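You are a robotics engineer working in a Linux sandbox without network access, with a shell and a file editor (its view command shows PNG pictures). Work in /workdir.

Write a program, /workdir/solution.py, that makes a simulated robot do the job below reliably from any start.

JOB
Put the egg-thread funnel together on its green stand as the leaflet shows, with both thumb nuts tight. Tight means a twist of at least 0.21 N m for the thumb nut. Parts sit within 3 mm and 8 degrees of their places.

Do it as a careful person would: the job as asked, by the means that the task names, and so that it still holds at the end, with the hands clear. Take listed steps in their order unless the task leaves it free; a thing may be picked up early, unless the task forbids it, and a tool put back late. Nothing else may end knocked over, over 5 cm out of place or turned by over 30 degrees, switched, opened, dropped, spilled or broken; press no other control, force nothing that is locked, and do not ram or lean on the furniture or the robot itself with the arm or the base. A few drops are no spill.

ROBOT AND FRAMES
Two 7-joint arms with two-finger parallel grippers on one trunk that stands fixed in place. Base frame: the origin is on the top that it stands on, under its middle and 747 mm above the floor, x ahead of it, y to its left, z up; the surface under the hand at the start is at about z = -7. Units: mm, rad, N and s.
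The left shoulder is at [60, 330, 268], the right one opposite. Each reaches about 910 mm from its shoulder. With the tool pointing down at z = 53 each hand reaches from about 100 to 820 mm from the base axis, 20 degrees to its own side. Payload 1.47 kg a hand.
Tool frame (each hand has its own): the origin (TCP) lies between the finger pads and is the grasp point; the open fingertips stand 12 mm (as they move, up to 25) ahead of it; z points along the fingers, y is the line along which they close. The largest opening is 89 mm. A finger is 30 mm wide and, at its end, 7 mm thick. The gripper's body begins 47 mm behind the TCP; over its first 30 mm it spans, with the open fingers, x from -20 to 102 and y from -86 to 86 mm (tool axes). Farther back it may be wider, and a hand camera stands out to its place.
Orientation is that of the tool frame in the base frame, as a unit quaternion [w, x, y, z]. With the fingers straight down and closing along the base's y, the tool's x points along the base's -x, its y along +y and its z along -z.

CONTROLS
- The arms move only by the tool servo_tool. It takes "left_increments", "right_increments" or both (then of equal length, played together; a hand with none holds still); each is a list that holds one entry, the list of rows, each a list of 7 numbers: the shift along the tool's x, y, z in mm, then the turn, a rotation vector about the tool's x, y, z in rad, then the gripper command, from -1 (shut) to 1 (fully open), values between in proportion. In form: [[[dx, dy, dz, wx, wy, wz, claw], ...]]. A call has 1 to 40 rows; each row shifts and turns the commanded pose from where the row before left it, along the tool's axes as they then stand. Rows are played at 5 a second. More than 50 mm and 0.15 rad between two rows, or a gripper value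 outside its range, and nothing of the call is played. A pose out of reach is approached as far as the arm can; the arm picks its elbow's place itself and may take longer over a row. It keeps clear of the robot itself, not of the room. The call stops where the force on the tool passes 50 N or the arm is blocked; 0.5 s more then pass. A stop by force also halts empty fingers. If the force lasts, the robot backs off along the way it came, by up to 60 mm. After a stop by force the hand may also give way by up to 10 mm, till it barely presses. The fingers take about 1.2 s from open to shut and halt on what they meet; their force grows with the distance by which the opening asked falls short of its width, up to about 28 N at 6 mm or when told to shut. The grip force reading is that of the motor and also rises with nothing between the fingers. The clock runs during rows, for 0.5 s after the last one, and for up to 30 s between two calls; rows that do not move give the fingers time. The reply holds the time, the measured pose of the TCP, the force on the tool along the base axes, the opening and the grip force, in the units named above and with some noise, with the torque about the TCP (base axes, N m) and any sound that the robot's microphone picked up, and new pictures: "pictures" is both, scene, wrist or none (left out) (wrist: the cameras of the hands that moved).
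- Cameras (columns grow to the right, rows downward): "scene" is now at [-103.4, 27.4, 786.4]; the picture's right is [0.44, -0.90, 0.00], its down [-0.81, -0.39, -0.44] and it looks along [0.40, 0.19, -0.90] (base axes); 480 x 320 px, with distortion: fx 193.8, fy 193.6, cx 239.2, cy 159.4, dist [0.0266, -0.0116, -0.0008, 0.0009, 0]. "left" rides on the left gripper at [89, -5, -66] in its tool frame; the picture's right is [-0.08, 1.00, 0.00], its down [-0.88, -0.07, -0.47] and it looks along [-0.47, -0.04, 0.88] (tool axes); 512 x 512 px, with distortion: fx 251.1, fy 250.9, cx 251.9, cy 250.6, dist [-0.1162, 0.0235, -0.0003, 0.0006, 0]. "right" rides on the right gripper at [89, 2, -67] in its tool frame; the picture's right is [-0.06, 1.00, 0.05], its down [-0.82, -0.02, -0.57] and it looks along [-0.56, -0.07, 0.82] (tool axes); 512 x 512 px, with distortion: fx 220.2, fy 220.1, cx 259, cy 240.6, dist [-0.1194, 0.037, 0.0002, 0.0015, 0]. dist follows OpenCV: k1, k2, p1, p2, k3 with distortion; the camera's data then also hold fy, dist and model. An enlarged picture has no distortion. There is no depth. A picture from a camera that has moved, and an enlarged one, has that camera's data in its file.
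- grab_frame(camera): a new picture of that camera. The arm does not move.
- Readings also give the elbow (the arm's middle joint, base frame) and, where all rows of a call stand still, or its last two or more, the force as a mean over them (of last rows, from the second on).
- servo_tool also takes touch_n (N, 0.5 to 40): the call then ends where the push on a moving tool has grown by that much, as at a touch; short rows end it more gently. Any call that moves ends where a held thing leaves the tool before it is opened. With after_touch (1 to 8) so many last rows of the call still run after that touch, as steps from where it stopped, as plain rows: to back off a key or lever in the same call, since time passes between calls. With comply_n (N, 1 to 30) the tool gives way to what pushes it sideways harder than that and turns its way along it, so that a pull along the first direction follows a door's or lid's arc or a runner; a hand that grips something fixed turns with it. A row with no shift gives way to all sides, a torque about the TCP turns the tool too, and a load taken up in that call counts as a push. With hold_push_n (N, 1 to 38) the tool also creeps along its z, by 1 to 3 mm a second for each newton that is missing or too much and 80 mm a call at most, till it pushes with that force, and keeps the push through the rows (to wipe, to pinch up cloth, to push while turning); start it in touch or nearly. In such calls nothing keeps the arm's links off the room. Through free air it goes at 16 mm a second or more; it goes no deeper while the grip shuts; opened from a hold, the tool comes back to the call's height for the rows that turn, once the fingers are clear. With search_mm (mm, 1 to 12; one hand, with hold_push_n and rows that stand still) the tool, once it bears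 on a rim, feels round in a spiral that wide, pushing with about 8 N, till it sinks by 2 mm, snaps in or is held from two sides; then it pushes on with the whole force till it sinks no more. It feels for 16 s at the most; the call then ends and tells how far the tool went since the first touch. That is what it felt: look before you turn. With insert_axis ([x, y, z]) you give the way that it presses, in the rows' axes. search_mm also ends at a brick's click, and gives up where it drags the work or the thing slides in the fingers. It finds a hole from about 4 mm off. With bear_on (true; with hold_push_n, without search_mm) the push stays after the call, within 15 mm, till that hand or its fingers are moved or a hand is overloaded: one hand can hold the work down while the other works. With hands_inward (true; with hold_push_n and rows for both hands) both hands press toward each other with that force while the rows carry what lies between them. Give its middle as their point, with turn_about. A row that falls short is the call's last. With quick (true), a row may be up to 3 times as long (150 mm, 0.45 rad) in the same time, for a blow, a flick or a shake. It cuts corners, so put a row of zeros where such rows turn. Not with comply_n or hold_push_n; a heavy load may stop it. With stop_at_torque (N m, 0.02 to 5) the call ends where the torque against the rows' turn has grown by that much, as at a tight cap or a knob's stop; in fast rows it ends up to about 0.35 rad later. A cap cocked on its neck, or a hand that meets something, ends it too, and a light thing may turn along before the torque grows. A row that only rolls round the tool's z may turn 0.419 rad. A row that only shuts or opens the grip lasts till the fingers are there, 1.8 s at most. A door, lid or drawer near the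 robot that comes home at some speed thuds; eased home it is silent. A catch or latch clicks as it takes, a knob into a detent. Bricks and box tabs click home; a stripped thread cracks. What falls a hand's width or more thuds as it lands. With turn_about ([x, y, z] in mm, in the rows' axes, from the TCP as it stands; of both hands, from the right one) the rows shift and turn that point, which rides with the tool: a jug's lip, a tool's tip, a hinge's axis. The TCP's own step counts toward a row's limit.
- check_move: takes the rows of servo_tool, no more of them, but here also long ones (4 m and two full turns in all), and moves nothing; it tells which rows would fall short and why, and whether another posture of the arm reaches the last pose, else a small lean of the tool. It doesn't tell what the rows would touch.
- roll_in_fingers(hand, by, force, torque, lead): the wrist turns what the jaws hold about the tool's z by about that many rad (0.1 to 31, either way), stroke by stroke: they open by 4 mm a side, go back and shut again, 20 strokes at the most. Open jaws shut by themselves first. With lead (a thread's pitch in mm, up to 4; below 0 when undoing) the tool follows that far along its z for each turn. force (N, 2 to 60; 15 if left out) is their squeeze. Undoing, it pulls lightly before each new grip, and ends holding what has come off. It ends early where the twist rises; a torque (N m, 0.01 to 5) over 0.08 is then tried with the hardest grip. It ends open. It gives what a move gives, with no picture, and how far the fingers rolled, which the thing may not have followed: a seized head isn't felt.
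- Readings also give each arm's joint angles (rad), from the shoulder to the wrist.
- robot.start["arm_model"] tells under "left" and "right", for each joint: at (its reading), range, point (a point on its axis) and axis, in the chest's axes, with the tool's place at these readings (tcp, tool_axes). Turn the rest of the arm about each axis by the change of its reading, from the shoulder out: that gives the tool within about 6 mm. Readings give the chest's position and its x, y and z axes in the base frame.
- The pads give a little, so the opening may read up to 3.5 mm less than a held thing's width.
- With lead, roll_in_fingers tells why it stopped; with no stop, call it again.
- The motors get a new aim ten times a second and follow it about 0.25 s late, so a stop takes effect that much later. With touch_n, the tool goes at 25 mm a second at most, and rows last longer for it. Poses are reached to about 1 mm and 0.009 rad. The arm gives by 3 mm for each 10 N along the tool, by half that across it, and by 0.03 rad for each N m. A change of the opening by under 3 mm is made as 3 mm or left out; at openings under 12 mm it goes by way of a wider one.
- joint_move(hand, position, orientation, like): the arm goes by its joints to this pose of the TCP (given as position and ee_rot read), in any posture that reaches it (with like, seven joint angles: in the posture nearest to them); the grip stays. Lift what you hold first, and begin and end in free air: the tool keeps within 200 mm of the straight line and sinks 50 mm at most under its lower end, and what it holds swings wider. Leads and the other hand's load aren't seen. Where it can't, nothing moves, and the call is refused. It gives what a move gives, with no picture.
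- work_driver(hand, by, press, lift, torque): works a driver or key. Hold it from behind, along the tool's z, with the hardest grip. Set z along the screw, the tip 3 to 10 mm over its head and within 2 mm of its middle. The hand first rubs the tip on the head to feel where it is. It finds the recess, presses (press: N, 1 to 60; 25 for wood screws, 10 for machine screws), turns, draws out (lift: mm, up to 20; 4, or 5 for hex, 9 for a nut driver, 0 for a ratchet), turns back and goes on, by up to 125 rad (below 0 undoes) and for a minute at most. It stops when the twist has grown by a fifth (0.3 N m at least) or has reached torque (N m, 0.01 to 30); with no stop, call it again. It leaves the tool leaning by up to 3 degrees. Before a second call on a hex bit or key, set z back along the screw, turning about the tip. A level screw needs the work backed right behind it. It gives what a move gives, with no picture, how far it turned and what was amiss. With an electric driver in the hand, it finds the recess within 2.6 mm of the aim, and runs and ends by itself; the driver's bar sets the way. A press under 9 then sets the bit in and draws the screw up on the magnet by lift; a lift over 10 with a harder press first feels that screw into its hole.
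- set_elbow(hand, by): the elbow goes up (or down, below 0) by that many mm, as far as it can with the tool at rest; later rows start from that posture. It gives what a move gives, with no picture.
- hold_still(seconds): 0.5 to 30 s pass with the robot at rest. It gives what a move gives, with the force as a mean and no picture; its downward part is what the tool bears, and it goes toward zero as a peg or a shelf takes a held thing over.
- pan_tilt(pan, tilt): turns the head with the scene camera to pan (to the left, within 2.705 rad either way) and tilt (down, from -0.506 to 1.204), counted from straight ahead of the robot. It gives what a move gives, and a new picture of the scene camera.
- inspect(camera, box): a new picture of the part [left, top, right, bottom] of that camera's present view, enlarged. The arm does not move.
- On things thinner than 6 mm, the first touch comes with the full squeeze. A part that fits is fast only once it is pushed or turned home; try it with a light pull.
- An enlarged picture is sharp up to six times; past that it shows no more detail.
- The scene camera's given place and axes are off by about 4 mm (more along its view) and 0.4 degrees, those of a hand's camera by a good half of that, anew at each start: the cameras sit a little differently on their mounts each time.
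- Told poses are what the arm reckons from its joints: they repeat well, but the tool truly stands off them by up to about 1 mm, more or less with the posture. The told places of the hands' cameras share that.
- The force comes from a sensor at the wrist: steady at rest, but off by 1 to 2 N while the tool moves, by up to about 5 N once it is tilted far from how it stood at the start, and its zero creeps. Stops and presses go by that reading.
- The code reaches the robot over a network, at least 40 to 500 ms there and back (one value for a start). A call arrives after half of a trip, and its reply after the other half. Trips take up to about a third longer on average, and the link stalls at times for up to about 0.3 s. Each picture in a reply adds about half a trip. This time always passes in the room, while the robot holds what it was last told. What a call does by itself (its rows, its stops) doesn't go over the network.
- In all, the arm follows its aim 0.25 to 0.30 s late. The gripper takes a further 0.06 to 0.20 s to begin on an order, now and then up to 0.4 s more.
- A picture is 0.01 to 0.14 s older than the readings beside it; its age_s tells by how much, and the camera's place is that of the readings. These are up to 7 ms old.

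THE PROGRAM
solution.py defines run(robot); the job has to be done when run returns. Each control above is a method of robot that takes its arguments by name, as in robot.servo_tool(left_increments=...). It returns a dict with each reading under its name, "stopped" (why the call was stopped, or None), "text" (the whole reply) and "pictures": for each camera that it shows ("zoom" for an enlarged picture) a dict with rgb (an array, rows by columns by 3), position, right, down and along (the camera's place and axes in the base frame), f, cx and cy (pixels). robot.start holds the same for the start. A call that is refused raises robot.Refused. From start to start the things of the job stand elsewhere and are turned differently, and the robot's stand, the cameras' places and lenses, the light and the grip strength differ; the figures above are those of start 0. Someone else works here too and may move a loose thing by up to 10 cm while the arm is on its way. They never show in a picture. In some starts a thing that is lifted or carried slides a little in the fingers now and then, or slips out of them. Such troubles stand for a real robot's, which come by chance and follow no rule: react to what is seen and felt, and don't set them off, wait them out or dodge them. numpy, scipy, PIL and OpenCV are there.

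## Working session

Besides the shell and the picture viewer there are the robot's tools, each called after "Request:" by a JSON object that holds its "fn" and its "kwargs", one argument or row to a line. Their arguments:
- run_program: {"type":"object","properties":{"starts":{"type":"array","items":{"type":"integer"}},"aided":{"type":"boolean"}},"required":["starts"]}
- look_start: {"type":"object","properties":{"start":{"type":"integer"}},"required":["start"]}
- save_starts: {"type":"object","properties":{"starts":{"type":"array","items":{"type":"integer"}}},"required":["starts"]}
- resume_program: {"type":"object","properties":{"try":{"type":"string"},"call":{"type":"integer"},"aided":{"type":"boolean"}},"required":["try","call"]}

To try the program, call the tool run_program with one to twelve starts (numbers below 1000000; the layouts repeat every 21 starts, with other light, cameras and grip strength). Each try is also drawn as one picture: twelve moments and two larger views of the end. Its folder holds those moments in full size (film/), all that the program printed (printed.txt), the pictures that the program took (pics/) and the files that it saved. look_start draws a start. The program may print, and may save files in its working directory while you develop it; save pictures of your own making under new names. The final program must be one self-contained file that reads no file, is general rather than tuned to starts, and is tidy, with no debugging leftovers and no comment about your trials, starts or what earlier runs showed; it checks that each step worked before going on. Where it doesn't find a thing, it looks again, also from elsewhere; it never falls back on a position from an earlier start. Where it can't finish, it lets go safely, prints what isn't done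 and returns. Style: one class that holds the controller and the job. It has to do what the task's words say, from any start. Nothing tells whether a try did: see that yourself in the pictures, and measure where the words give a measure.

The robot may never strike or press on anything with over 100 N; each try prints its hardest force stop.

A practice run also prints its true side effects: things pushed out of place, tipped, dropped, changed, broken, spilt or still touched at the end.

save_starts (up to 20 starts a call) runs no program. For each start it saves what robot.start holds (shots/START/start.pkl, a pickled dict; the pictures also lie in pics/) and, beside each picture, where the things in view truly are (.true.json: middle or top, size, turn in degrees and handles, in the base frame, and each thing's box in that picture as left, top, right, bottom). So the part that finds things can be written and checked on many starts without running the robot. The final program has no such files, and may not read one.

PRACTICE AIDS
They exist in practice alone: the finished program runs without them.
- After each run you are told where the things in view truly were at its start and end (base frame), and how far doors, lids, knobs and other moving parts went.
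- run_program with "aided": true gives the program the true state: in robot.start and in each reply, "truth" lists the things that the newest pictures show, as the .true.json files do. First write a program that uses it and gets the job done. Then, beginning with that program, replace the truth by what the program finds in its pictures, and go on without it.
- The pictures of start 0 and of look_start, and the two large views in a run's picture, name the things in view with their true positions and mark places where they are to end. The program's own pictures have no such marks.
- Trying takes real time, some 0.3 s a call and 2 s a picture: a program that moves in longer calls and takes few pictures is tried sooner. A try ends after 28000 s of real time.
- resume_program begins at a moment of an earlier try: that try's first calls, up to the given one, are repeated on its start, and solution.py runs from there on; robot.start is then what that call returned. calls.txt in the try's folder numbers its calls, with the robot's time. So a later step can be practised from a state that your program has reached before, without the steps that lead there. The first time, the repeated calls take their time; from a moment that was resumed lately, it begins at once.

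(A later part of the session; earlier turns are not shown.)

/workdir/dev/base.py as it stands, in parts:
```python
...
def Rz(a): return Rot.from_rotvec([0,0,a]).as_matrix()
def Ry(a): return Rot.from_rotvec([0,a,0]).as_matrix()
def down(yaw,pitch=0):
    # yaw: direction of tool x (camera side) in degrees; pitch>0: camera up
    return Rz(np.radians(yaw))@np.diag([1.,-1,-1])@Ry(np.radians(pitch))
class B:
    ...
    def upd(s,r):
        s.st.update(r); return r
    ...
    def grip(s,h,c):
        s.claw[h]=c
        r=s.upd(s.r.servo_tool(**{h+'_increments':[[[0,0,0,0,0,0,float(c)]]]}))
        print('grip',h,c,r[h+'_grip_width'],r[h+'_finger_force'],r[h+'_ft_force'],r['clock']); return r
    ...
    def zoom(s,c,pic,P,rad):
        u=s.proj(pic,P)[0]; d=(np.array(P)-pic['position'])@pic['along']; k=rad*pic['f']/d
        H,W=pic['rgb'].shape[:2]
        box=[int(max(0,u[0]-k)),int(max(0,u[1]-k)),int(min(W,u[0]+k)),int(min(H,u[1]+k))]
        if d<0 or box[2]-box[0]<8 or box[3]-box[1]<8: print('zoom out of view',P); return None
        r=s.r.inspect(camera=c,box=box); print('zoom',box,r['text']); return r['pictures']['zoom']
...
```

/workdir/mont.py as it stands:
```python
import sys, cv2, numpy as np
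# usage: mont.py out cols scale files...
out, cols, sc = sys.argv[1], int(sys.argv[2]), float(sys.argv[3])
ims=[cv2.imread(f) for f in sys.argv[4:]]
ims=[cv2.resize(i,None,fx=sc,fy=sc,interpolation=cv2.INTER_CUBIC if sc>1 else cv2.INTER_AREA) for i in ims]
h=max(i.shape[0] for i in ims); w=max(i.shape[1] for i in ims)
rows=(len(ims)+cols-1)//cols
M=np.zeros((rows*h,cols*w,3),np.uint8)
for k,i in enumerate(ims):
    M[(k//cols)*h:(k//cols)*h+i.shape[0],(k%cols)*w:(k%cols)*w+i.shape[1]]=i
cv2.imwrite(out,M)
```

```bash
cd /workdir; grep -v "^    {\|elbow\|chest\|head pan" runs/009_start1/printed.txt | cut -c1-220; ls runs/009_start1/pics | grep png | tr '\n' ' '; python mont.py /tmp/a.png 3 1 runs/009_start1/pics/*_zoom.png
```

```text
move left [450 213 400] err [ 0.1 -0.5  0.4] [0.   0.   0.11] None q [ 1.68 -0.54 -0.99  1.75 -0.45  1.7  -2.44] F [-0.1, 0.0, 0.1] w 88.8 t 1.4
move right [ 550 -330  400] err [ 0.  -0.7  0.3] [ 0.    0.   -0.11] None q [-1.14  0.7   1.8   1.41 -0.71  1.84 -2.64] F [0.0, -0.3, -0.1] w 88.8 t 2.8
jm left [400. 480. 350.] [-0.39 -0.36 -0.02  2.05 -0.01  1.45  1.16] dq [-0. -0.  0. -0. -0.  0.  0.] dp [-0.5  0.3  0.1] None sim 4.8 real 2.8
jm right [ 400. -330.  350.] [-0.   -0.47  0.    2.13  0.    1.47 -1.57] dq [ 0.02  0.   -0.01  0.   -0.01  0.    0.01] dp [-0.3  0.4 -0.5] None sim 2.8 real 1.7
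jm right [ 276.87 -195.9   196.  ] [ 0.48 -0.84 -0.02  2.82  0.12  1.09 -1.14] dq [ 0.   -0.   -0.   -0.   -0.    0.    0.01] dp [-0.07  0.1   0.1 ] None sim 1.6 real 0.9
grip right 0.7 76.0 0.1 [0.0, -0.1, 0.0] 13.2
move right [ 276.87 -195.9    66.  ] err [ 0.23  0.1  -0.1 ] [-0.13  0.18 -0.07] None q [ 0.55 -0.47 -0.07  3.04  0.18  0.52 -1.22] F [-0.3, 0.0, 0.1] w 76.0 t 14.6
move right [ 276.87 -195.9    26.  ] err [ 0.33  0.6  -0.1 ] [ 0.51 -0.15 -0.09] None q [ 0.68 -0.26 -0.16  3.06  0.33  0.27 -1.33] F [-0.2, 0.0, -0.1] w 76.0 t 16.0
move right [ 276.87 -195.9    26.  ] err [-0.37 -0.5   0.  ] [-0.38  0.08  0.25] None q [ 0.65 -0.26 -0.13  3.05  0.29  0.29 -1.31] F [-0.1, -0.2, -0.3] w 76.0 t 16.8
zoom [4, 37, 503, 512] 0.92 times; it has an f, cx and cy of its own
grip right -1 54.0 27.5 [0.0, -0.4, 0.4] 18.9
clock: 20.0
left_position: [399.6, 480.2, 350.1]
left_ee_rot: [-0.001, 0.706, 0.708, 0.0]
left_ft_force: [0.0, -0.3, 0.1]
left_mean force: [0.06, -0.34, 0.1]
left_wrist_torque: [0.04, 0.01, 0.0]
left_grip_width: 88.8
left_finger_force: 0.1
left_joint angles: [-0.389, -0.36, -0.021, 2.049, -0.01, 1.452, 1.166]
right_position: [276.4, -196.5, 25.9]
right_ee_rot: [-0.047, 0.712, 0.699, 0.047]
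right_ft_force: [-0.3, -0.1, 0.2]
right_mean force: [-0.3, -0.18, 0.66]
right_wrist_torque: [0.07, -0.04, 0.02]
right_grip_width: 54.0
right_finger_force: 26.9
right_joint angles: [0.651, -0.257, -0.133, 3.054, 0.29, 0.288, -1.306]
move right [ 276.87 -195.9    56.  ] err [ 0.03  0.1  -0.2 ] [0.11 0.08 0.17] None q [ 0.57 -0.43 -0.09  3.05  0.2   0.46 -1.24] F [0.1, -0.2, -1.1] w 54.0 t 21.4
move right [ 276.87 -195.9   256.  ] err [-0.57 -0.2  -0.4 ] [ 0.03 -0.29 -0.35] None q [ 0.49 -0.87 -0.04  2.67  0.1   1.27 -1.1 ] F [0.0, 0.3, -1.3] w 54.0 t 23.2
weight [0.0, -0.1, -1.0] [0.0, 0.01, 0.0]
jm right [264.49  92.12 171.  ] [ 1.28 -0.02 -0.17  2.27  0.06  0.76 -0.37] dq [-0.03  0.    0.03 -0.    0.    0.   -0.  ] dp [ 0.01  0.08 -0.6 ] None sim 1.7 real 2.0
move right [264.49  92.11  76.  ] err [0.21 0.79 0.  ] [ 0.11 -0.25 -0.34] None q [ 1.22  0.17 -0.11  2.36  0.13  0.47 -0.42] F [-0.1, 0.2, -1.0] w 54.0 t 27.2
move right [264.49  92.11  76.  ] err [ 0.21 -0.71  0.7 ] [0.06 0.29 0.27] None q [ 1.22  0.17 -0.11  2.36  0.14  0.48 -0.45] F [-0.2, -0.2, -1.1] w 54.0 t 28.1
move right [264.49  92.11  76.  ] err [ 0.01  0.39 -0.7 ] [ 0.03 -0.16 -0.25] None q [ 1.22  0.18 -0.11  2.36  0.13  0.47 -0.42] F [-0.1, 0.0, -1.0] w 54.0 t 28.9
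zoom [3, 39, 503, 512] 0.92 times; it has an f, cx and cy of its own
move right [264.49  92.11  39.  ] err [-0.19  0.19  1.9 ] [-0.04 -0.11  0.24] stopped in row 13 (right hand): the force on the tool changed by as much as was asked; the commanded pose now lies on the row's line, as far a
clock: 32.6
left_position: [399.6, 480.2, 350.1]
left_ee_rot: [-0.001, 0.706, 0.708, 0.0]
left_ft_force: [0.2, -0.2, 0.1]
left_wrist_torque: [0.04, 0.04, 0.0]
left_grip_width: 88.8
left_finger_force: 0.1
left_joint angles: [-0.389, -0.36, -0.021, 2.049, -0.01, 1.452, 1.166]
right_position: [264.3, 92.3, 40.9]
right_ee_rot: [-0.045, 0.751, 0.657, 0.053]
right_ft_force: [0.0, -0.5, -0.8]
right_wrist_torque: [0.02, 0.02, 0.0]
right_grip_width: 54.0
right_finger_force: 26.9
right_joint angles: [1.203, 0.265, -0.082, 2.368, 0.168, 0.379, -0.464]
right joints allow a turn about the tool's z of: [4.189, -3.491]
stopped in row 13 (right hand): the force on the tool changed by as much as was asked; the commanded pose now lies on the row's line, as far along as the tool got
grip right 0.7 75.2 0.1 [0.2, -0.2, 0.0] 33.8
move right [264.49  92.11 171.  ] err [ 0.21 -0.91 -0.4 ] [ 0.15  0.24 -0.3 ] None q [ 1.19 -0.02 -0.09  2.28  0.07  0.75 -0.37] F [0.2, 0.3, 0.0] w 75.2 t 35.2
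zoom [113, 86, 387, 360] 1.69 times; it has an f, cx and cy of its own
jm right [ 400. -330.  350.] [-0.   -0.47  0.    2.13  0.    1.47 -1.57] dq [ 0.02 -0.   -0.02  0.   -0.01 -0.    0.01] dp [-0.2 -0.8 -0.1] None sim 2.5 real 1.5
jm left [206.4 446.  201. ] [-0.68 -1.12  0.01  2.9   0.01  1.36 -2.24] dq [ 0.03 -0.   -0.03  0.   -0.02  0.    0.02] dp [-0.4  0.2  0.3] None sim 4.6 real 2.9
grip left 0.6 70.8 0.1 [-0.2, -0.1, 0.3] 43.5
move left [206.4 446.   71. ] err [ 0.3 -0.2 -0.3] [-0.16 -0.    0.11] None q [-0.21 -1.01 -0.75  3.16 -0.76  0.99 -1.75] F [0.0, -0.2, 0.1] w 70.8 t 45.1
move left [206.4 446.   31. ] err [-0.5  0.4 -0.4] [-0.08  0.08 -0.3 ] None q [ 0.03 -0.97 -1.21  3.14 -1.21  0.97 -1.53] F [-0.2, 0.0, 0.0] w 70.8 t 46.8
move left [206.4 446.   31. ] err [-0.2  0.1  0.7] [ 0.32  0.   -0.05] None q [ 0.03 -0.98 -1.2   3.15 -1.21  0.98 -1.52] F [-0.3, 0.3, 0.4] w 70.8 t 47.7
zoom [0, 0, 512, 512] 0.78 times; it has an f, cx and cy of its own
grip left -1 56.0 27.3 [-0.7, 0.0, 0.7] 49.9
clock: 51.0
left_position: [206.1, 445.9, 31.6]
left_ee_rot: [-0.002, 0.711, -0.703, -0.002]
left_ft_force: [-0.5, -0.2, 0.7]
left_mean force: [-0.68, -0.07, 0.69]
left_wrist_torque: [-0.03, -0.04, -0.08]
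left_grip_width: 56.0
left_finger_force: 27.2
left_joint angles: [0.026, -0.977, -1.201, 3.147, -1.211, 0.976, -1.522]
right_position: [399.9, -330.1, 349.8]
right_ee_rot: [0.001, 0.708, 0.707, -0.001]
right_ft_force: [0.0, -0.1, 0.1]
right_mean force: [0.03, -0.11, 0.04]
right_wrist_torque: [0.02, 0.01, 0.01]
right_grip_width: 75.2
right_finger_force: 0.2
right_joint angles: [0.019, -0.464, -0.014, 2.135, -0.009, 1.473, -1.562]
move left [206.4 446.   61. ] err [-0.6  0.1  0.1] [-0.16 -0.   -0.05] None q [-0.02 -1.14 -1.04  3.14 -1.03  1.14 -1.59] F [-0.1, 0.5, -2.7] w 56.0 t 52.3
move left [206.4 446.  261. ] err [ 1.6 -1.4 -0.3] [-0.    0.16 -0.05] None q [ 0.19 -1.28 -0.47  2.68 -0.46  1.7  -1.58] F [-0.2, 0.2, -2.7] w 56.0 t 53.9
weight [-0.3, 0.2, -2.7] [-0.01, -0.04, 0.0]
jm left [265.86 102.02 238.  ] [ 0.82 -0.57  0.02  2.53  0.01  1.18 -0.88] dq [-0.01  0.    0.01 -0.    0.   -0.   -0.  ] dp [ 0.64  0.08 -0.  ] None sim 2.4 real 2.7
move left [265.86 102.02 143.  ] err [-0.56  0.48 -0.4 ] [ 0.17  0.15 -0.3 ] None q [ 0.8  -0.44  0.03  2.73  0.02  0.86 -0.89] F [0.0, -0.1, -2.6] w 56.0 t 58.8
move left [265.86 102.02 143.  ] err [ 0.04 -1.22  0.8 ] [-0.24  0.1   0.19] None q [ 0.81 -0.45  0.03  2.73  0.02  0.86 -0.89] F [-0.3, -0.1, -2.7] w 56.0 t 60.3
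move left [265.86 102.02 143.  ] err [-0.16  0.48 -0.7 ] [ 0.14 -0.33 -0.14] None q [ 0.8  -0.45  0.04  2.73  0.01  0.85 -0.89] F [0.2, 0.4, -2.6] w 56.0 t 61.1
zoom [0, 0, 512, 512] 0.78 times; it has an f, cx and cy of its own
move left [265.86 102.02 106.  ] err [0.14 0.08 2.6 ] [0.17 0.15 0.19] stopped in row 13 (left hand): the force on the tool changed by as much as was asked; the commanded pose now lies on the row's line, as far along as 
clock: 64.8
left_position: [266.0, 102.1, 108.6]
left_ee_rot: [0.0, -0.658, 0.753, 0.002]
left_ft_force: [-0.1, 0.0, -2.2]
left_wrist_torque: [0.09, -0.02, 0.03]
left_grip_width: 56.0
left_finger_force: 27.2
left_joint angles: [0.799, -0.356, 0.038, 2.773, 0.021, 0.728, -0.885]
right_position: [399.9, -330.1, 349.8]
right_ee_rot: [0.001, 0.708, 0.707, -0.001]
right_ft_force: [-0.1, -0.2, 0.2]
right_wrist_torque: [0.05, -0.02, 0.01]
right_grip_width: 75.2
right_finger_force: 0.1
right_joint angles: [0.019, -0.464, -0.016, 2.135, -0.009, 1.473, -1.562]
left joints allow a turn about the tool's z of: [2.967, -4.712]
stopped in row 13 (left hand): the force on the tool changed by as much as was asked; the commanded pose now lies on the row's line, as far along as the tool got
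grip left 0.6 71.6 0.0 [-0.1, 0.2, 0.0] 66.0
move left [265.86 102.02 238.  ] err [-0.56  1.98 -0.1 ] [-0.25 -0.06 -0.3 ] None q [ 0.8  -0.58  0.03  2.54  0.02  1.18 -0.9 ] F [0.1, 0.0, 0.1] w 71.6 t 67.4
zoom [67, 4, 439, 377] 1.20 times; it has an f, cx and cy of its own
jm left [400. 480. 350.] [-0.39 -0.36 -0.02  2.05 -0.01  1.45  1.16] dq [ 0.02 -0.   -0.02  0.   -0.   -0.    0.01] dp [ 0.1  0.3 -0. ] None sim 3.4 real 2.0
spout [ 451.97 -307.94   -2.97] [-0.65  0.73  0.18] -48.28796875333498
[[ 0.86 -0.   -0.52  1.73]
 [-0.   -1.   -0.    0.  ]
 [-0.52  0.   -0.86 56.42]
 [ 0.    0.    0.    1.  ]]
jm right [ 415.34 -266.85  179.5 ] [ 0.51 -0.36  0.07  2.71 -1.05  0.97  2.13] dq [-0.04 -0.    0.04  0.    0.01 -0.01 -0.  ] dp [-0.04  0.05  0.1 ] None sim 4.9 real 3.0
grip right -0.2 35.2 0.0 [0.4, -0.1, -0.1] 77.3
move right [ 415.34 -266.85   49.5 ] err [ 0.16  0.85 -0.2 ] [ 0.17  0.02 -0.26] None q [ 0.41  0.09  0.13  2.68 -1.41  0.84  2.64] F [0.1, -0.1, -0.2] w 35.2 t 78.7
move right [ 415.34 -266.85    9.5 ] err [ 0.96  1.75 13.5 ] [-0.98 -0.42 -0.26] stopped in row 4 (right hand): the force on the tool passed its limit at 52 N (the readings are from after the stop); the commanded pose is
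move right [ 415.34 -266.85    9.5 ] err [ 1.56  2.45 13.9 ] [-0.47 -0.53 -0.3 ] None q [ 0.42  0.21  0.13  2.64 -1.49  0.86  2.75] F [-8.7, -1.0, 43.6] w 33.6 t 82.0
zoom [195, 184, 318, 308] 4.02 times; it has an f, cx and cy of its own
grip right -1 15.2 27.5 [-8.9, -3.3, 40.3] 84.4
clock: 85.5
left_position: [399.9, 480.0, 350.0]
left_ee_rot: [0.002, 0.708, 0.706, 0.001]
left_ft_force: [-0.2, 0.0, -0.2]
left_mean force: [-0.21, -0.09, -0.08]
left_wrist_torque: [0.02, -0.01, 0.0]
left_grip_width: 71.6
left_finger_force: 0.0
left_joint angles: [-0.361, -0.361, -0.044, 2.053, -0.014, 1.449, 1.166]
right_position: [416.3, -265.6, 23.8]
right_ee_rot: [0.168, 0.83, -0.375, 0.377]
right_ft_force: [-8.7, -3.2, 40.2]
right_mean force: [-8.63, -3.29, 40.16]
right_wrist_torque: [-0.48, 0.11, -0.15]
right_grip_width: 15.2
right_finger_force: 27.6
right_joint angles: [0.417, 0.206, 0.133, 2.642, -1.494, 0.86, 2.752]
stops so far: 1, the hardest at 52 N
move right [ 415.34 -266.85   39.5 ] err [ -1.14  -0.95 -14.6 ] [0.77 0.42 0.34] None q [ 0.4   0.18  0.13  2.66 -1.5   0.82  2.73] F [0.9, 0.3, -0.1] w 15.2 t 86.5
move right [ 415.34 -266.85  239.5 ] err [0.46 0.05 1.1 ] [ 0.19  0.18 -0.14] None q [ 0.46 -0.49  0.14  2.64 -0.91  1.06  1.93] F [0.4, 0.2, -0.2] w 15.2 t 88.3
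weight [0.3, 0.2, -0.2] [0.0, 0.04, -0.05]
jm right [266.1  103.74 255.42] [ 1.19  0.5   0.01  1.29 -0.13  1.89 -0.24] dq [-0.03  0.    0.05 -0.   -0.02  0.    0.01] dp [-0.3   0.16  0.08] None sim 3.7 real 3.4
move right [266.1  103.74 165.42] err [ 0.5   0.06 -0.12] [ 0.09 -0.01 -0.02] None q [ 1.14  0.53  0.07  1.48 -0.15  1.65 -0.2 ] F [0.5, -0.1, 0.1] w 15.2 t 94.3
move right [266.1  103.74 165.42] err [ 0.2  -0.24 -0.42] [ 0.09 -0.01 -0.02] None q [ 1.14  0.53  0.07  1.49 -0.15  1.65 -0.2 ] F [0.5, -0.2, -0.1] w 15.2 t 95.1
move right [266.1  103.74 165.42] err [-0.7  -0.44  0.48] [ 0.09 -0.01 -0.02] None q [ 1.14  0.53  0.07  1.49 -0.15  1.65 -0.2 ] F [0.5, -0.2, -0.5] w 15.2 t 95.9
zoom [186, 169, 323, 306] 3.62 times; it has an f, cx and cy of its own
move right [266.1  103.74 123.42] err [-0.3  -0.54 34.38] [-0.01  0.05 -0.12] stopped in row 5 (right hand): the force on the tool changed by as much as was asked; the commanded pose now lies on the row's line, as far al
clock: 97.8
left_position: [400.1, 479.8, 349.9]
left_ee_rot: [0.002, 0.708, 0.706, 0.001]
left_ft_force: [-0.3, -0.1, 0.1]
left_wrist_torque: [0.02, -0.03, 0.0]
left_grip_width: 71.6
left_finger_force: 0.0
left_joint angles: [-0.361, -0.361, -0.044, 2.053, -0.014, 1.449, 1.166]
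right_position: [265.8, 103.2, 157.8]
right_ee_rot: [0.175, 0.727, 0.632, -0.202]
right_ft_force: [0.4, -0.1, 0.4]
right_wrist_torque: [0.01, 0.09, -0.06]
right_grip_width: 15.2
right_finger_force: 28.2
right_joint angles: [1.141, 0.539, 0.066, 1.497, -0.15, 1.635, -0.194]
right joints allow a turn about the tool's z of: [3.84, -3.491]
stops so far: 1, the hardest at 52 N
stopped in row 5 (right hand): the force on the tool changed by as much as was asked; the commanded pose now lies on the row's line, as far along as the tool got
grip right -0.2 35.2 0.0 [0.6, -0.2, -0.1] 98.9
move right [266.1  103.74 255.42] err [-0.5   0.56  0.88] [-0.26 -0.19  0.46] None q [ 1.15  0.5   0.08  1.28 -0.16  1.9  -0.23] F [0.6, 0.0, 0.4] w 35.2 t 100.3
zoom [78, 0, 422, 287] 1.35 times; it has an f, cx and cy of its own
jm right [ 400. -330.  350.] [-0.   -0.47  0.    2.13  0.    1.47 -1.57] dq [ 0.02  0.   -0.02  0.   -0.01  0.    0.  ] dp [-0.5 -0.9 -0.4] None sim 2.5 real 1.4
000_left.png 000_right.png 000_scene.png 012_right.png 013_zoom.png 025_right.png 026_zoom.png 031_right.png 032_zoom.png 041_left.png 042_zoom.png 055_left.png 056_zoom.png 061_left.png 062_zoom.png 071_right.png 072_zoom.png 084_right.png 085_zoom.png 090_right.png 091_zoom.png 
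```

View /tmp/a.png

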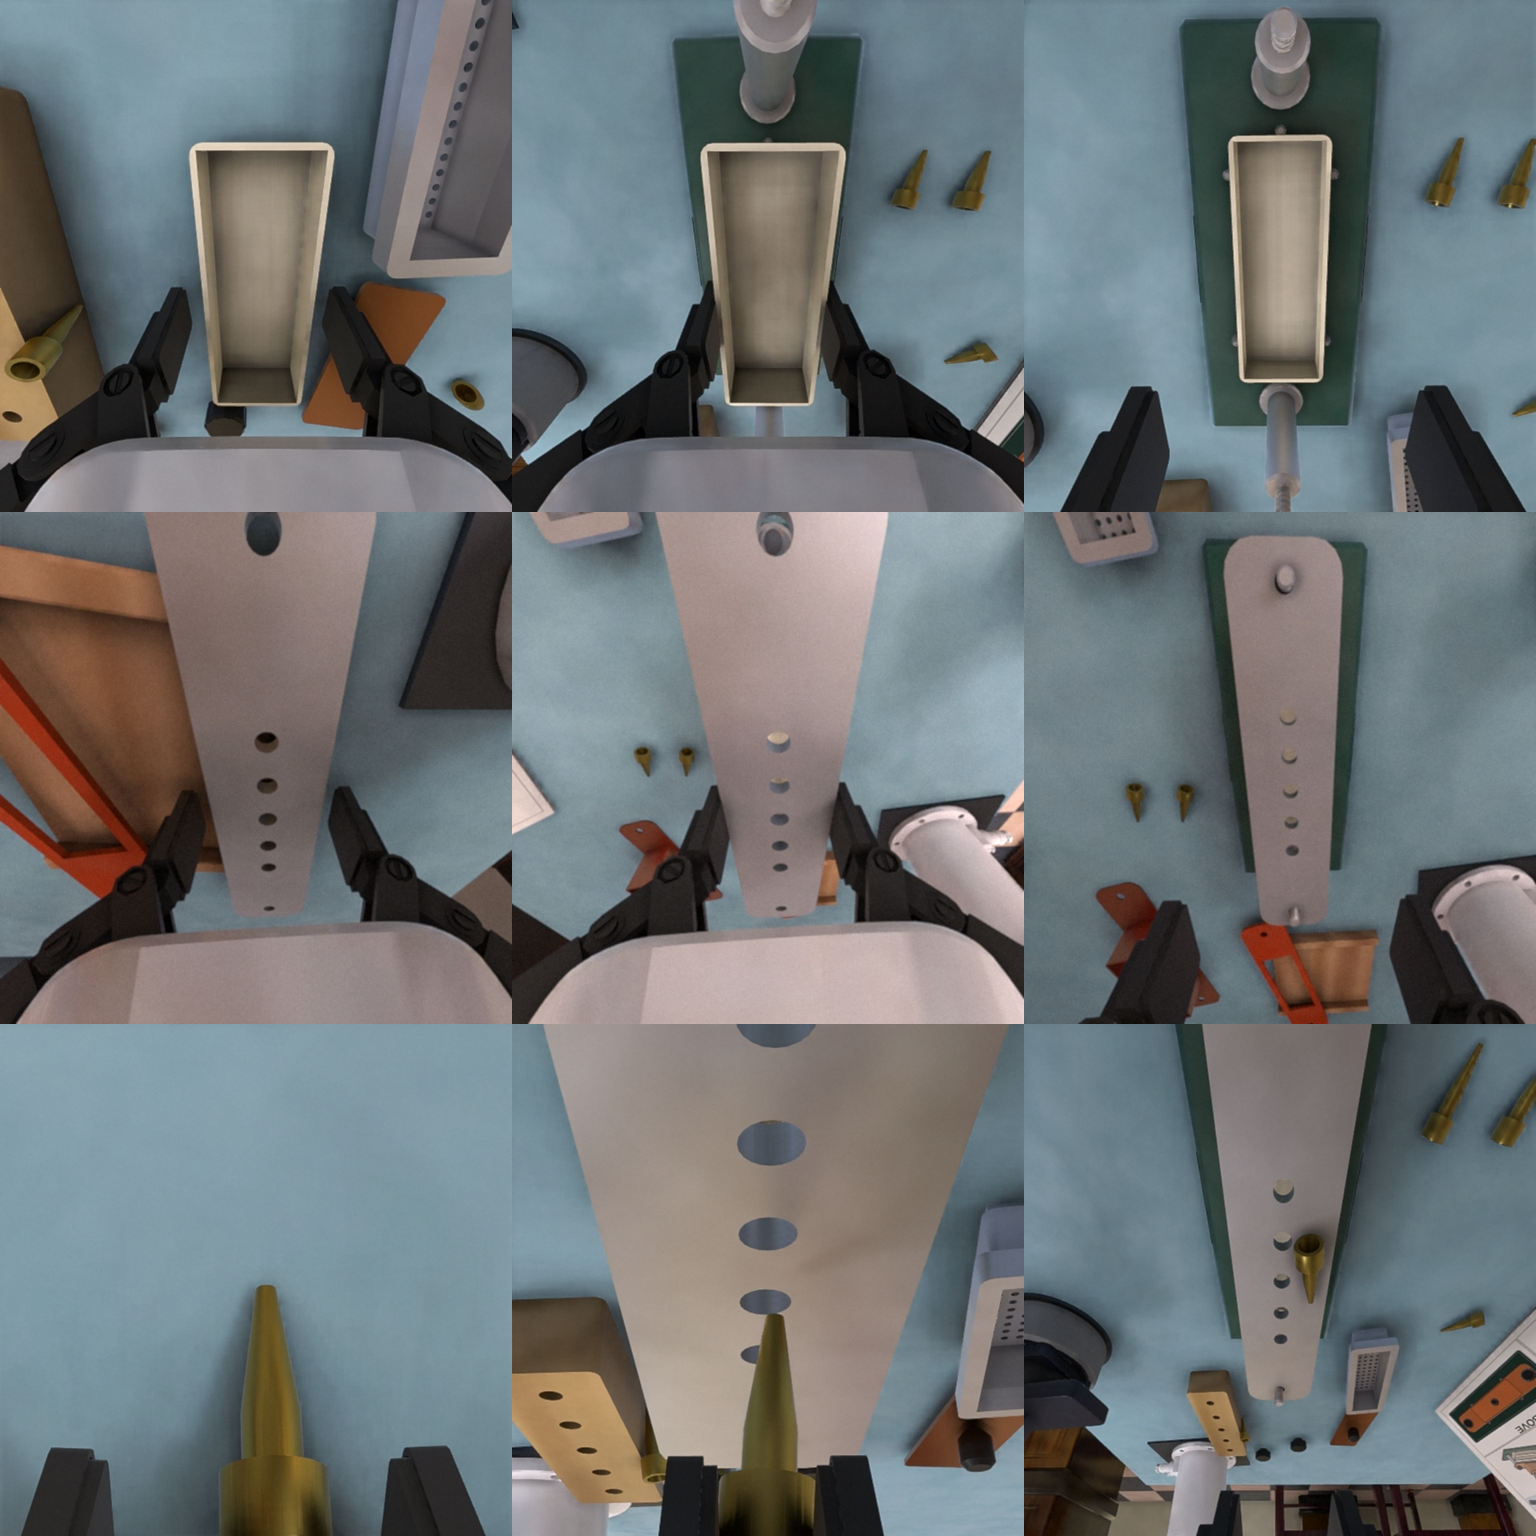

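```bash
cd /workdir
cat > dev/e5.py <<'E'
import pickle
def H(p,R):
    T=np.eye(4); T[:3,:3]=R; T[:3,3]=p; return T
class C(B):
    cmd={}
    def pose(s,h): return s.cmd[h] if h in s.cmd else B.pose(s,h)
    def move(s,h,p,R,step=40,rot=0.14,claw=None,**k):
        rows=s.rows(h,p,R,step,rot,claw)
        r=s.upd(s.r.servo_tool(**{h+'_increments':[rows]},**k))
        p1,R1=B.pose(s,h); s.cmd[h]=(p1,R1) if r['stopped'] else (np.array(p,float),R)
        print('move',h,np.array(p),'err',p1-p,np.round(np.degrees(Rot.from_matrix(R1@R.T).as_rotvec()),2),r['stopped'] and r['stopped'][:90],'F',r[h+'_ft_force'],r[h+'_wrist_torque'],'w',r[h+'_grip_width'],'t',r['clock'])
        return r
    def jm(s,h,p,R):
        r=B.jm(s,h,p,R)
        if r: s.cmd[h]=(np.array(p,float),R)
        return r
def run(robot):
    b=C(robot)
    def truth(r,name):
        for t in r['truth']:
            if name in t['name']: print('   ',t)
    def mv(h,T,**k): return b.move(h,T[:3,3],T[:3,:3],**k)
    def jm(h,T): return b.jm(h,T[:3,3],T[:3,:3])
    def up(T,z): return H([0,0,z],np.eye(3))@T
    def look(h,P,rad):
        r=robot.grab_frame(camera=h); p=r['pictures'][h]; b.zoom(h,p,P,rad); return r
    def carry(name,h,src,dst,G,op,rad=140,lift=170,over=35,touch=4,deep=-2,op2=None,fin=None):
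        print('=====',name)
        jm(h,up(src@G,lift)); b.grip(h,op); mv(h,up(src@G,15)); mv(h,src@G,step=5,touch_n=8); b.grip(h,-1)
        mv(h,up(src@G,30),step=10); mv(h,up(src@G,lift+60)); r=b.upd(robot.hold_still(seconds=0.5)); print('weight',r[h+'_mean force'],r[h+'_wrist_torque'])
        jm(h,up(dst@G,110)); mv(h,up(dst@G,over)); look(h,dst[:3,3]+[0,0,over],rad)
        r=mv(h,up(dst@G,deep),step=3,touch_n=touch)
        if fin: fin()
        else: b.grip(h,op2 or op)
        p,R=b.pose(h); mv(h,up(H(p,R),100)); truth(look(h,dst[:3,3],rad),name)
    P=lambda x,y,z,a: H([x,y,z],Rz(np.radians(a)))
    S=P(265.86,102.02,-4,82.11)
    b.move('left',[450,213,400],down(180)); b.move('right',[550,-330,400],down(180))
    b.jm('left',[400,480,350],down(90)); b.jm('right',[400,-330,350],down(90))
    p=np.array([400,-330,350.])
    for d in ([0,0,0],[0,0,0],[0,0,-30],[0,0,0],[.5,0,0],[.5,0,0],[.5,0,0],[-.5,0,0],[-.5,0,0],[0,0,-10],[0,.5,0],[0,.5,0],[0,-.5,0],[0,-.5,0],[0,0,-10],[0,0,-3],[0,0,-3],[0,0,3],[0,0,-3]):
        p=p+d; b.move('right',p,down(90))
    carry('pan','right',P(277.1,-185.9,-4,88.7),S@P(0,0,15,0),H([-10,0,30],down(0,8)),0.7)
    b.jm('right',[400,-330,350],down(90))
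    carry('plate','left',P(206.4,446,14,-89.3),S@P(0,0,95,180),H([0,0,17],down(0,0)),0.6)
    b.jm('left',[400,480,350],down(90))
    A=Rz(np.radians(137))@Ry(np.radians(79)); tip=np.array([438,-293,1])-20.5*A[:,2]+[-.75,-1.22,-.06]
    ax=A@Rot.from_rotvec(np.radians([5.2,.5,0])).as_matrix()[:,2]
    yaw=np.degrees(np.arctan2(-ax[1],-ax[0]))
    Rs=Rz(np.radians(yaw))@Ry(np.radians(-79.5)); sp=H(tip,Rs)
    R=down(yaw,48); head=tip+35.5*ax
    G=np.linalg.inv(sp)@H(head-R@np.array([-10.4,0,20.4]),R)
    carry('spout','right',sp,S@P(0,0,103-30,0),G,-0.2,rad=40,over=40,touch=2,op2=-0.5)
    b.jm('right',[400,-330,350],down(90))
    carry('gasket','left',P(317.7,418.9,14,-81.76),S@P(0,0,103,180),H([0,0,19.5],down(0,0)),0.6,over=25)
    carry('funnel','left',P(473.1,347.8,-4,-82.3),S@P(0,0,107,180),H([0,0,58],down(0,0)),0.6,over=25)
    b.jm('left',[400,480,350],down(90))
    def screw():
        for i in range(2):
            r=b.upd(robot.roll_in_fingers(hand='right',by=31,force=15,torque=0.3,lead=1.25)); print(r['text']); truth(look('right',r['right_position'],60),'nut')
        b.cmd.pop('right')
    carry('nut','right',P(252.15,-298.3,-4,90),S@P(-106,0,109,180),H([0,0,34],down(0,0)),0.2,rad=40,over=25,fin=screw)
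    b.jm('right',[400,-330,350],down(90))
    carry('sieve','right',P(351.3,-97.85,-4,91.4),S@P(0,0,142,0),H([0,0,48],down(0,0)),0.6,over=35)
    carry('lid','right',P(347.8,-252.35,-4,77.2),S@P(0,0,171,0),H([0,0,40],down(0,0)),0.1,over=20)
    b.jm('right',[400,-330,350],down(90))
E
(cat dev/base.py; sed '/^if __name__/,$d' dev/kin.py; cat dev/e5.py) > solution.py
```

```text
(no output)
```

Request:
{"fn": "run_program", "kwargs": {
  "starts": [1],
  "aided": true
}}

```text
start 1: the program ran to its end; ended at 345 s after 170 calls; force stops 0; side effects: none; picture: runs/010_start1/film.png
truly, at the start (base frame, mm): drip pan middle [277.0, -186.0, 9.0], turned -91.0 degrees; spout plate middle [207.0, 446.0, 18.0], turned 91.0 degrees; gasket middle [318.0, 419.0, 16.0], turned 98.0 degrees; copper funnel middle [473.0, 347.0, 26.0], turned -82.0 degrees; brass spout middle [376.0, 142.0, 1.0], turned -24.0 degrees; brass spout middle [448.0, -43.0, 1.0], turned 125.0 degrees; brass spout middle [421.0, 135.0, 1.0], turned -20.0 degrees; brass spout middle [438.0, -293.0, 1.0], turned -135.0 degrees; brass spout middle [171.0, -200.0, 21.0], turned 96.0 degrees; yolk sieve middle [351.0, -98.0, 14.0], turned -89.0 degrees; funnel lid middle [348.0, -252.0, 12.0], turned -103.0 degrees; thumb nut middle [252.0, -298.0, 6.0], turned -120.0 degrees; thumb nut middle [180.0, -331.0, 6.0], turned -28.0 degrees; funnel stand middle [266.0, 102.0, 55.0], turned -98.0 degrees; leaflet middle [614.0, -40.0, 128.0], turned -103.0 degrees; plate rest middle [271.0, 426.0, 5.0], turned -96.0 degrees
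truly, at the end (base frame, mm): drip pan middle [266.0, 103.0, 23.0], turned -98.0 degrees; spout plate middle [266.0, 102.0, 95.0], turned 82.0 degrees; gasket middle [265.0, 102.0, 101.0], turned 82.0 degrees; copper funnel middle [266.0, 102.0, 133.0], turned -98.0 degrees; brass spout middle [376.0, 142.0, 1.0], turned -24.0 degrees; brass spout middle [448.0, -43.0, 1.0], turned 125.0 degrees; brass spout middle [421.0, 135.0, 1.0], turned -20.0 degrees; brass spout middle [266.0, 102.0, 89.0], turned 4.0 degrees; brass spout middle [171.0, -200.0, 21.0], turned 96.0 degrees; yolk sieve middle [266.0, 103.0, 156.0], turned -98.0 degrees; funnel lid middle [266.0, 102.0, 183.0], turned -98.0 degrees; thumb nut middle [251.0, -3.0, 117.0], turned 14.0 degrees; thumb nut middle [180.0, -331.0, 6.0], turned -28.0 degrees; plate rest middle [271.0, 426.0, 5.0], turned -96.0 degrees; leaflet middle [614.0, -40.0, 128.0], turned -103.0 degrees
] [-0.16  0.01 -0.14] None F [0.0, 0.0, 1.2] [0.03, 0.0, 0.02] w 50.0 t 319.1
grip right 0.6 71.2 0.0 [0.1, -0.1, -0.1] 320.5
move right [265.86 102.02 284.  ] err [0.34 0.08 0.6 ] [-0.01 -0.16 -0.14] None F [0.0, -0.1, -0.4] [0.03, -0.01, 0.0] w 71.2 t 321.7
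zoom [112, 79, 387, 354] 1.68 times; it has an f, cx and cy of its own
    {'name': 'yolk sieve', 'centre': [266.0, 103.0, 156.0], 'size': [130.0, 50.0, 36.0], 'yaw': -98.0, 'tilt': 0, 'foot_top_z': [138.0, 174.0]}
===== lid
jm right [ 347.8  -252.35  206.  ] [ 0.26 -0.58  0.    2.63  0.    1.09 -1.09] dq [ 0.01 -0.01 -0.    0.   -0.   -0.    0.  ] dp [-0.6   0.05  0.2 ] None sim 2.7 real 1.5
grip right 0.1 49.2 0.1 [0.0, 0.0, 0.0] 325.6
move right [ 347.8  -252.35   51.  ] err [-0.6   0.05 -0.3 ] [-0.07  0.09  0.05] None F [0.1, 0.0, 0.1] [0.01, 0.02, 0.01] w 49.2 t 327.0
move right [ 347.8  -252.35   36.  ] err [ 0.3   0.15 -0.4 ] [0.   0.   0.05] None F [0.2, -0.2, 0.2] [0.05, 0.03, -0.01] w 49.2 t 328.2
grip right -1 20.0 28.2 [0.2, -0.1, 0.5] 329.8
move right [ 347.8  -252.35   66.  ] err [-0.9  -0.05 -0.3 ] [0.   0.   0.05] None F [0.0, 0.1, -1.2] [0.01, 0.01, 0.0] w 20.0 t 331.0
move right [ 347.8  -252.35  266.  ] err [ 0.1  -0.25 -0.1 ] [-0.02 -0.16  0.05] None F [-0.1, -0.1, -0.9] [0.05, -0.02, -0.01] w 20.0 t 332.6
weight [0.03, -0.1, -1.04] [0.05, -0.02, -0.01]
jm right [265.86 102.02 317.  ] [-2.61 -1.72 -0.5   1.66 -1.73  2.64  0.58] dq [ 2.04  1.32  1.95  0.11  2.13 -1.21 -1.2 ] dp [-0.66  0.48  0.2 ] None sim 2.4 real 2.1
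move right [265.86 102.02 227.  ] err [-0.26 -0.02 -0.7 ] [-0.01 -0.16  0.02] None F [0.1, -0.1, -0.9] [0.03, 0.02, -0.01] w 20.0 t 337.3
zoom [22, 55, 484, 512] 1.00 times; it has an f, cx and cy of its own
move right [265.86 102.02 205.  ] err [ 0.34 -0.22  1.4 ] [-0.01 -0.16  0.02] stopped in row 8 (right hand): the force on the tool changed by as much as was asked; the  F [-0.1, -0.4, 0.8] [0.01, 0.01, -0.02] w 20.0 t 340.2
grip right 0.1 48.8 0.1 [0.2, -0.2, 0.0] 341.4
move right [266.2 101.8 306.4] err [-0.2  0.1 -0.1] [0.09 0.08 0.  ] None F [0.4, 0.1, 0.1] [0.0, 0.07, -0.02] w 48.8 t 342.6
zoom [109, 79, 391, 361] 1.64 times; it has an f, cx and cy of its own
    {'name': 'funnel lid', 'centre': [266.0, 102.0, 183.0], 'size': [130.0, 50.0, 32.0], 'yaw': -98.0, 'tilt': 0, 'foot_top_z': [167.0, 199.0]}
jm right [ 400. -330.  350.] [-0.   -0.47  0.    2.13  0.    1.47 -1.57] dq [ 0.01  0.   -0.01  0.   -0.   -0.    0.  ] dp [ 0.2 -0.5 -0.3] None sim 2.7 real 1.6
```

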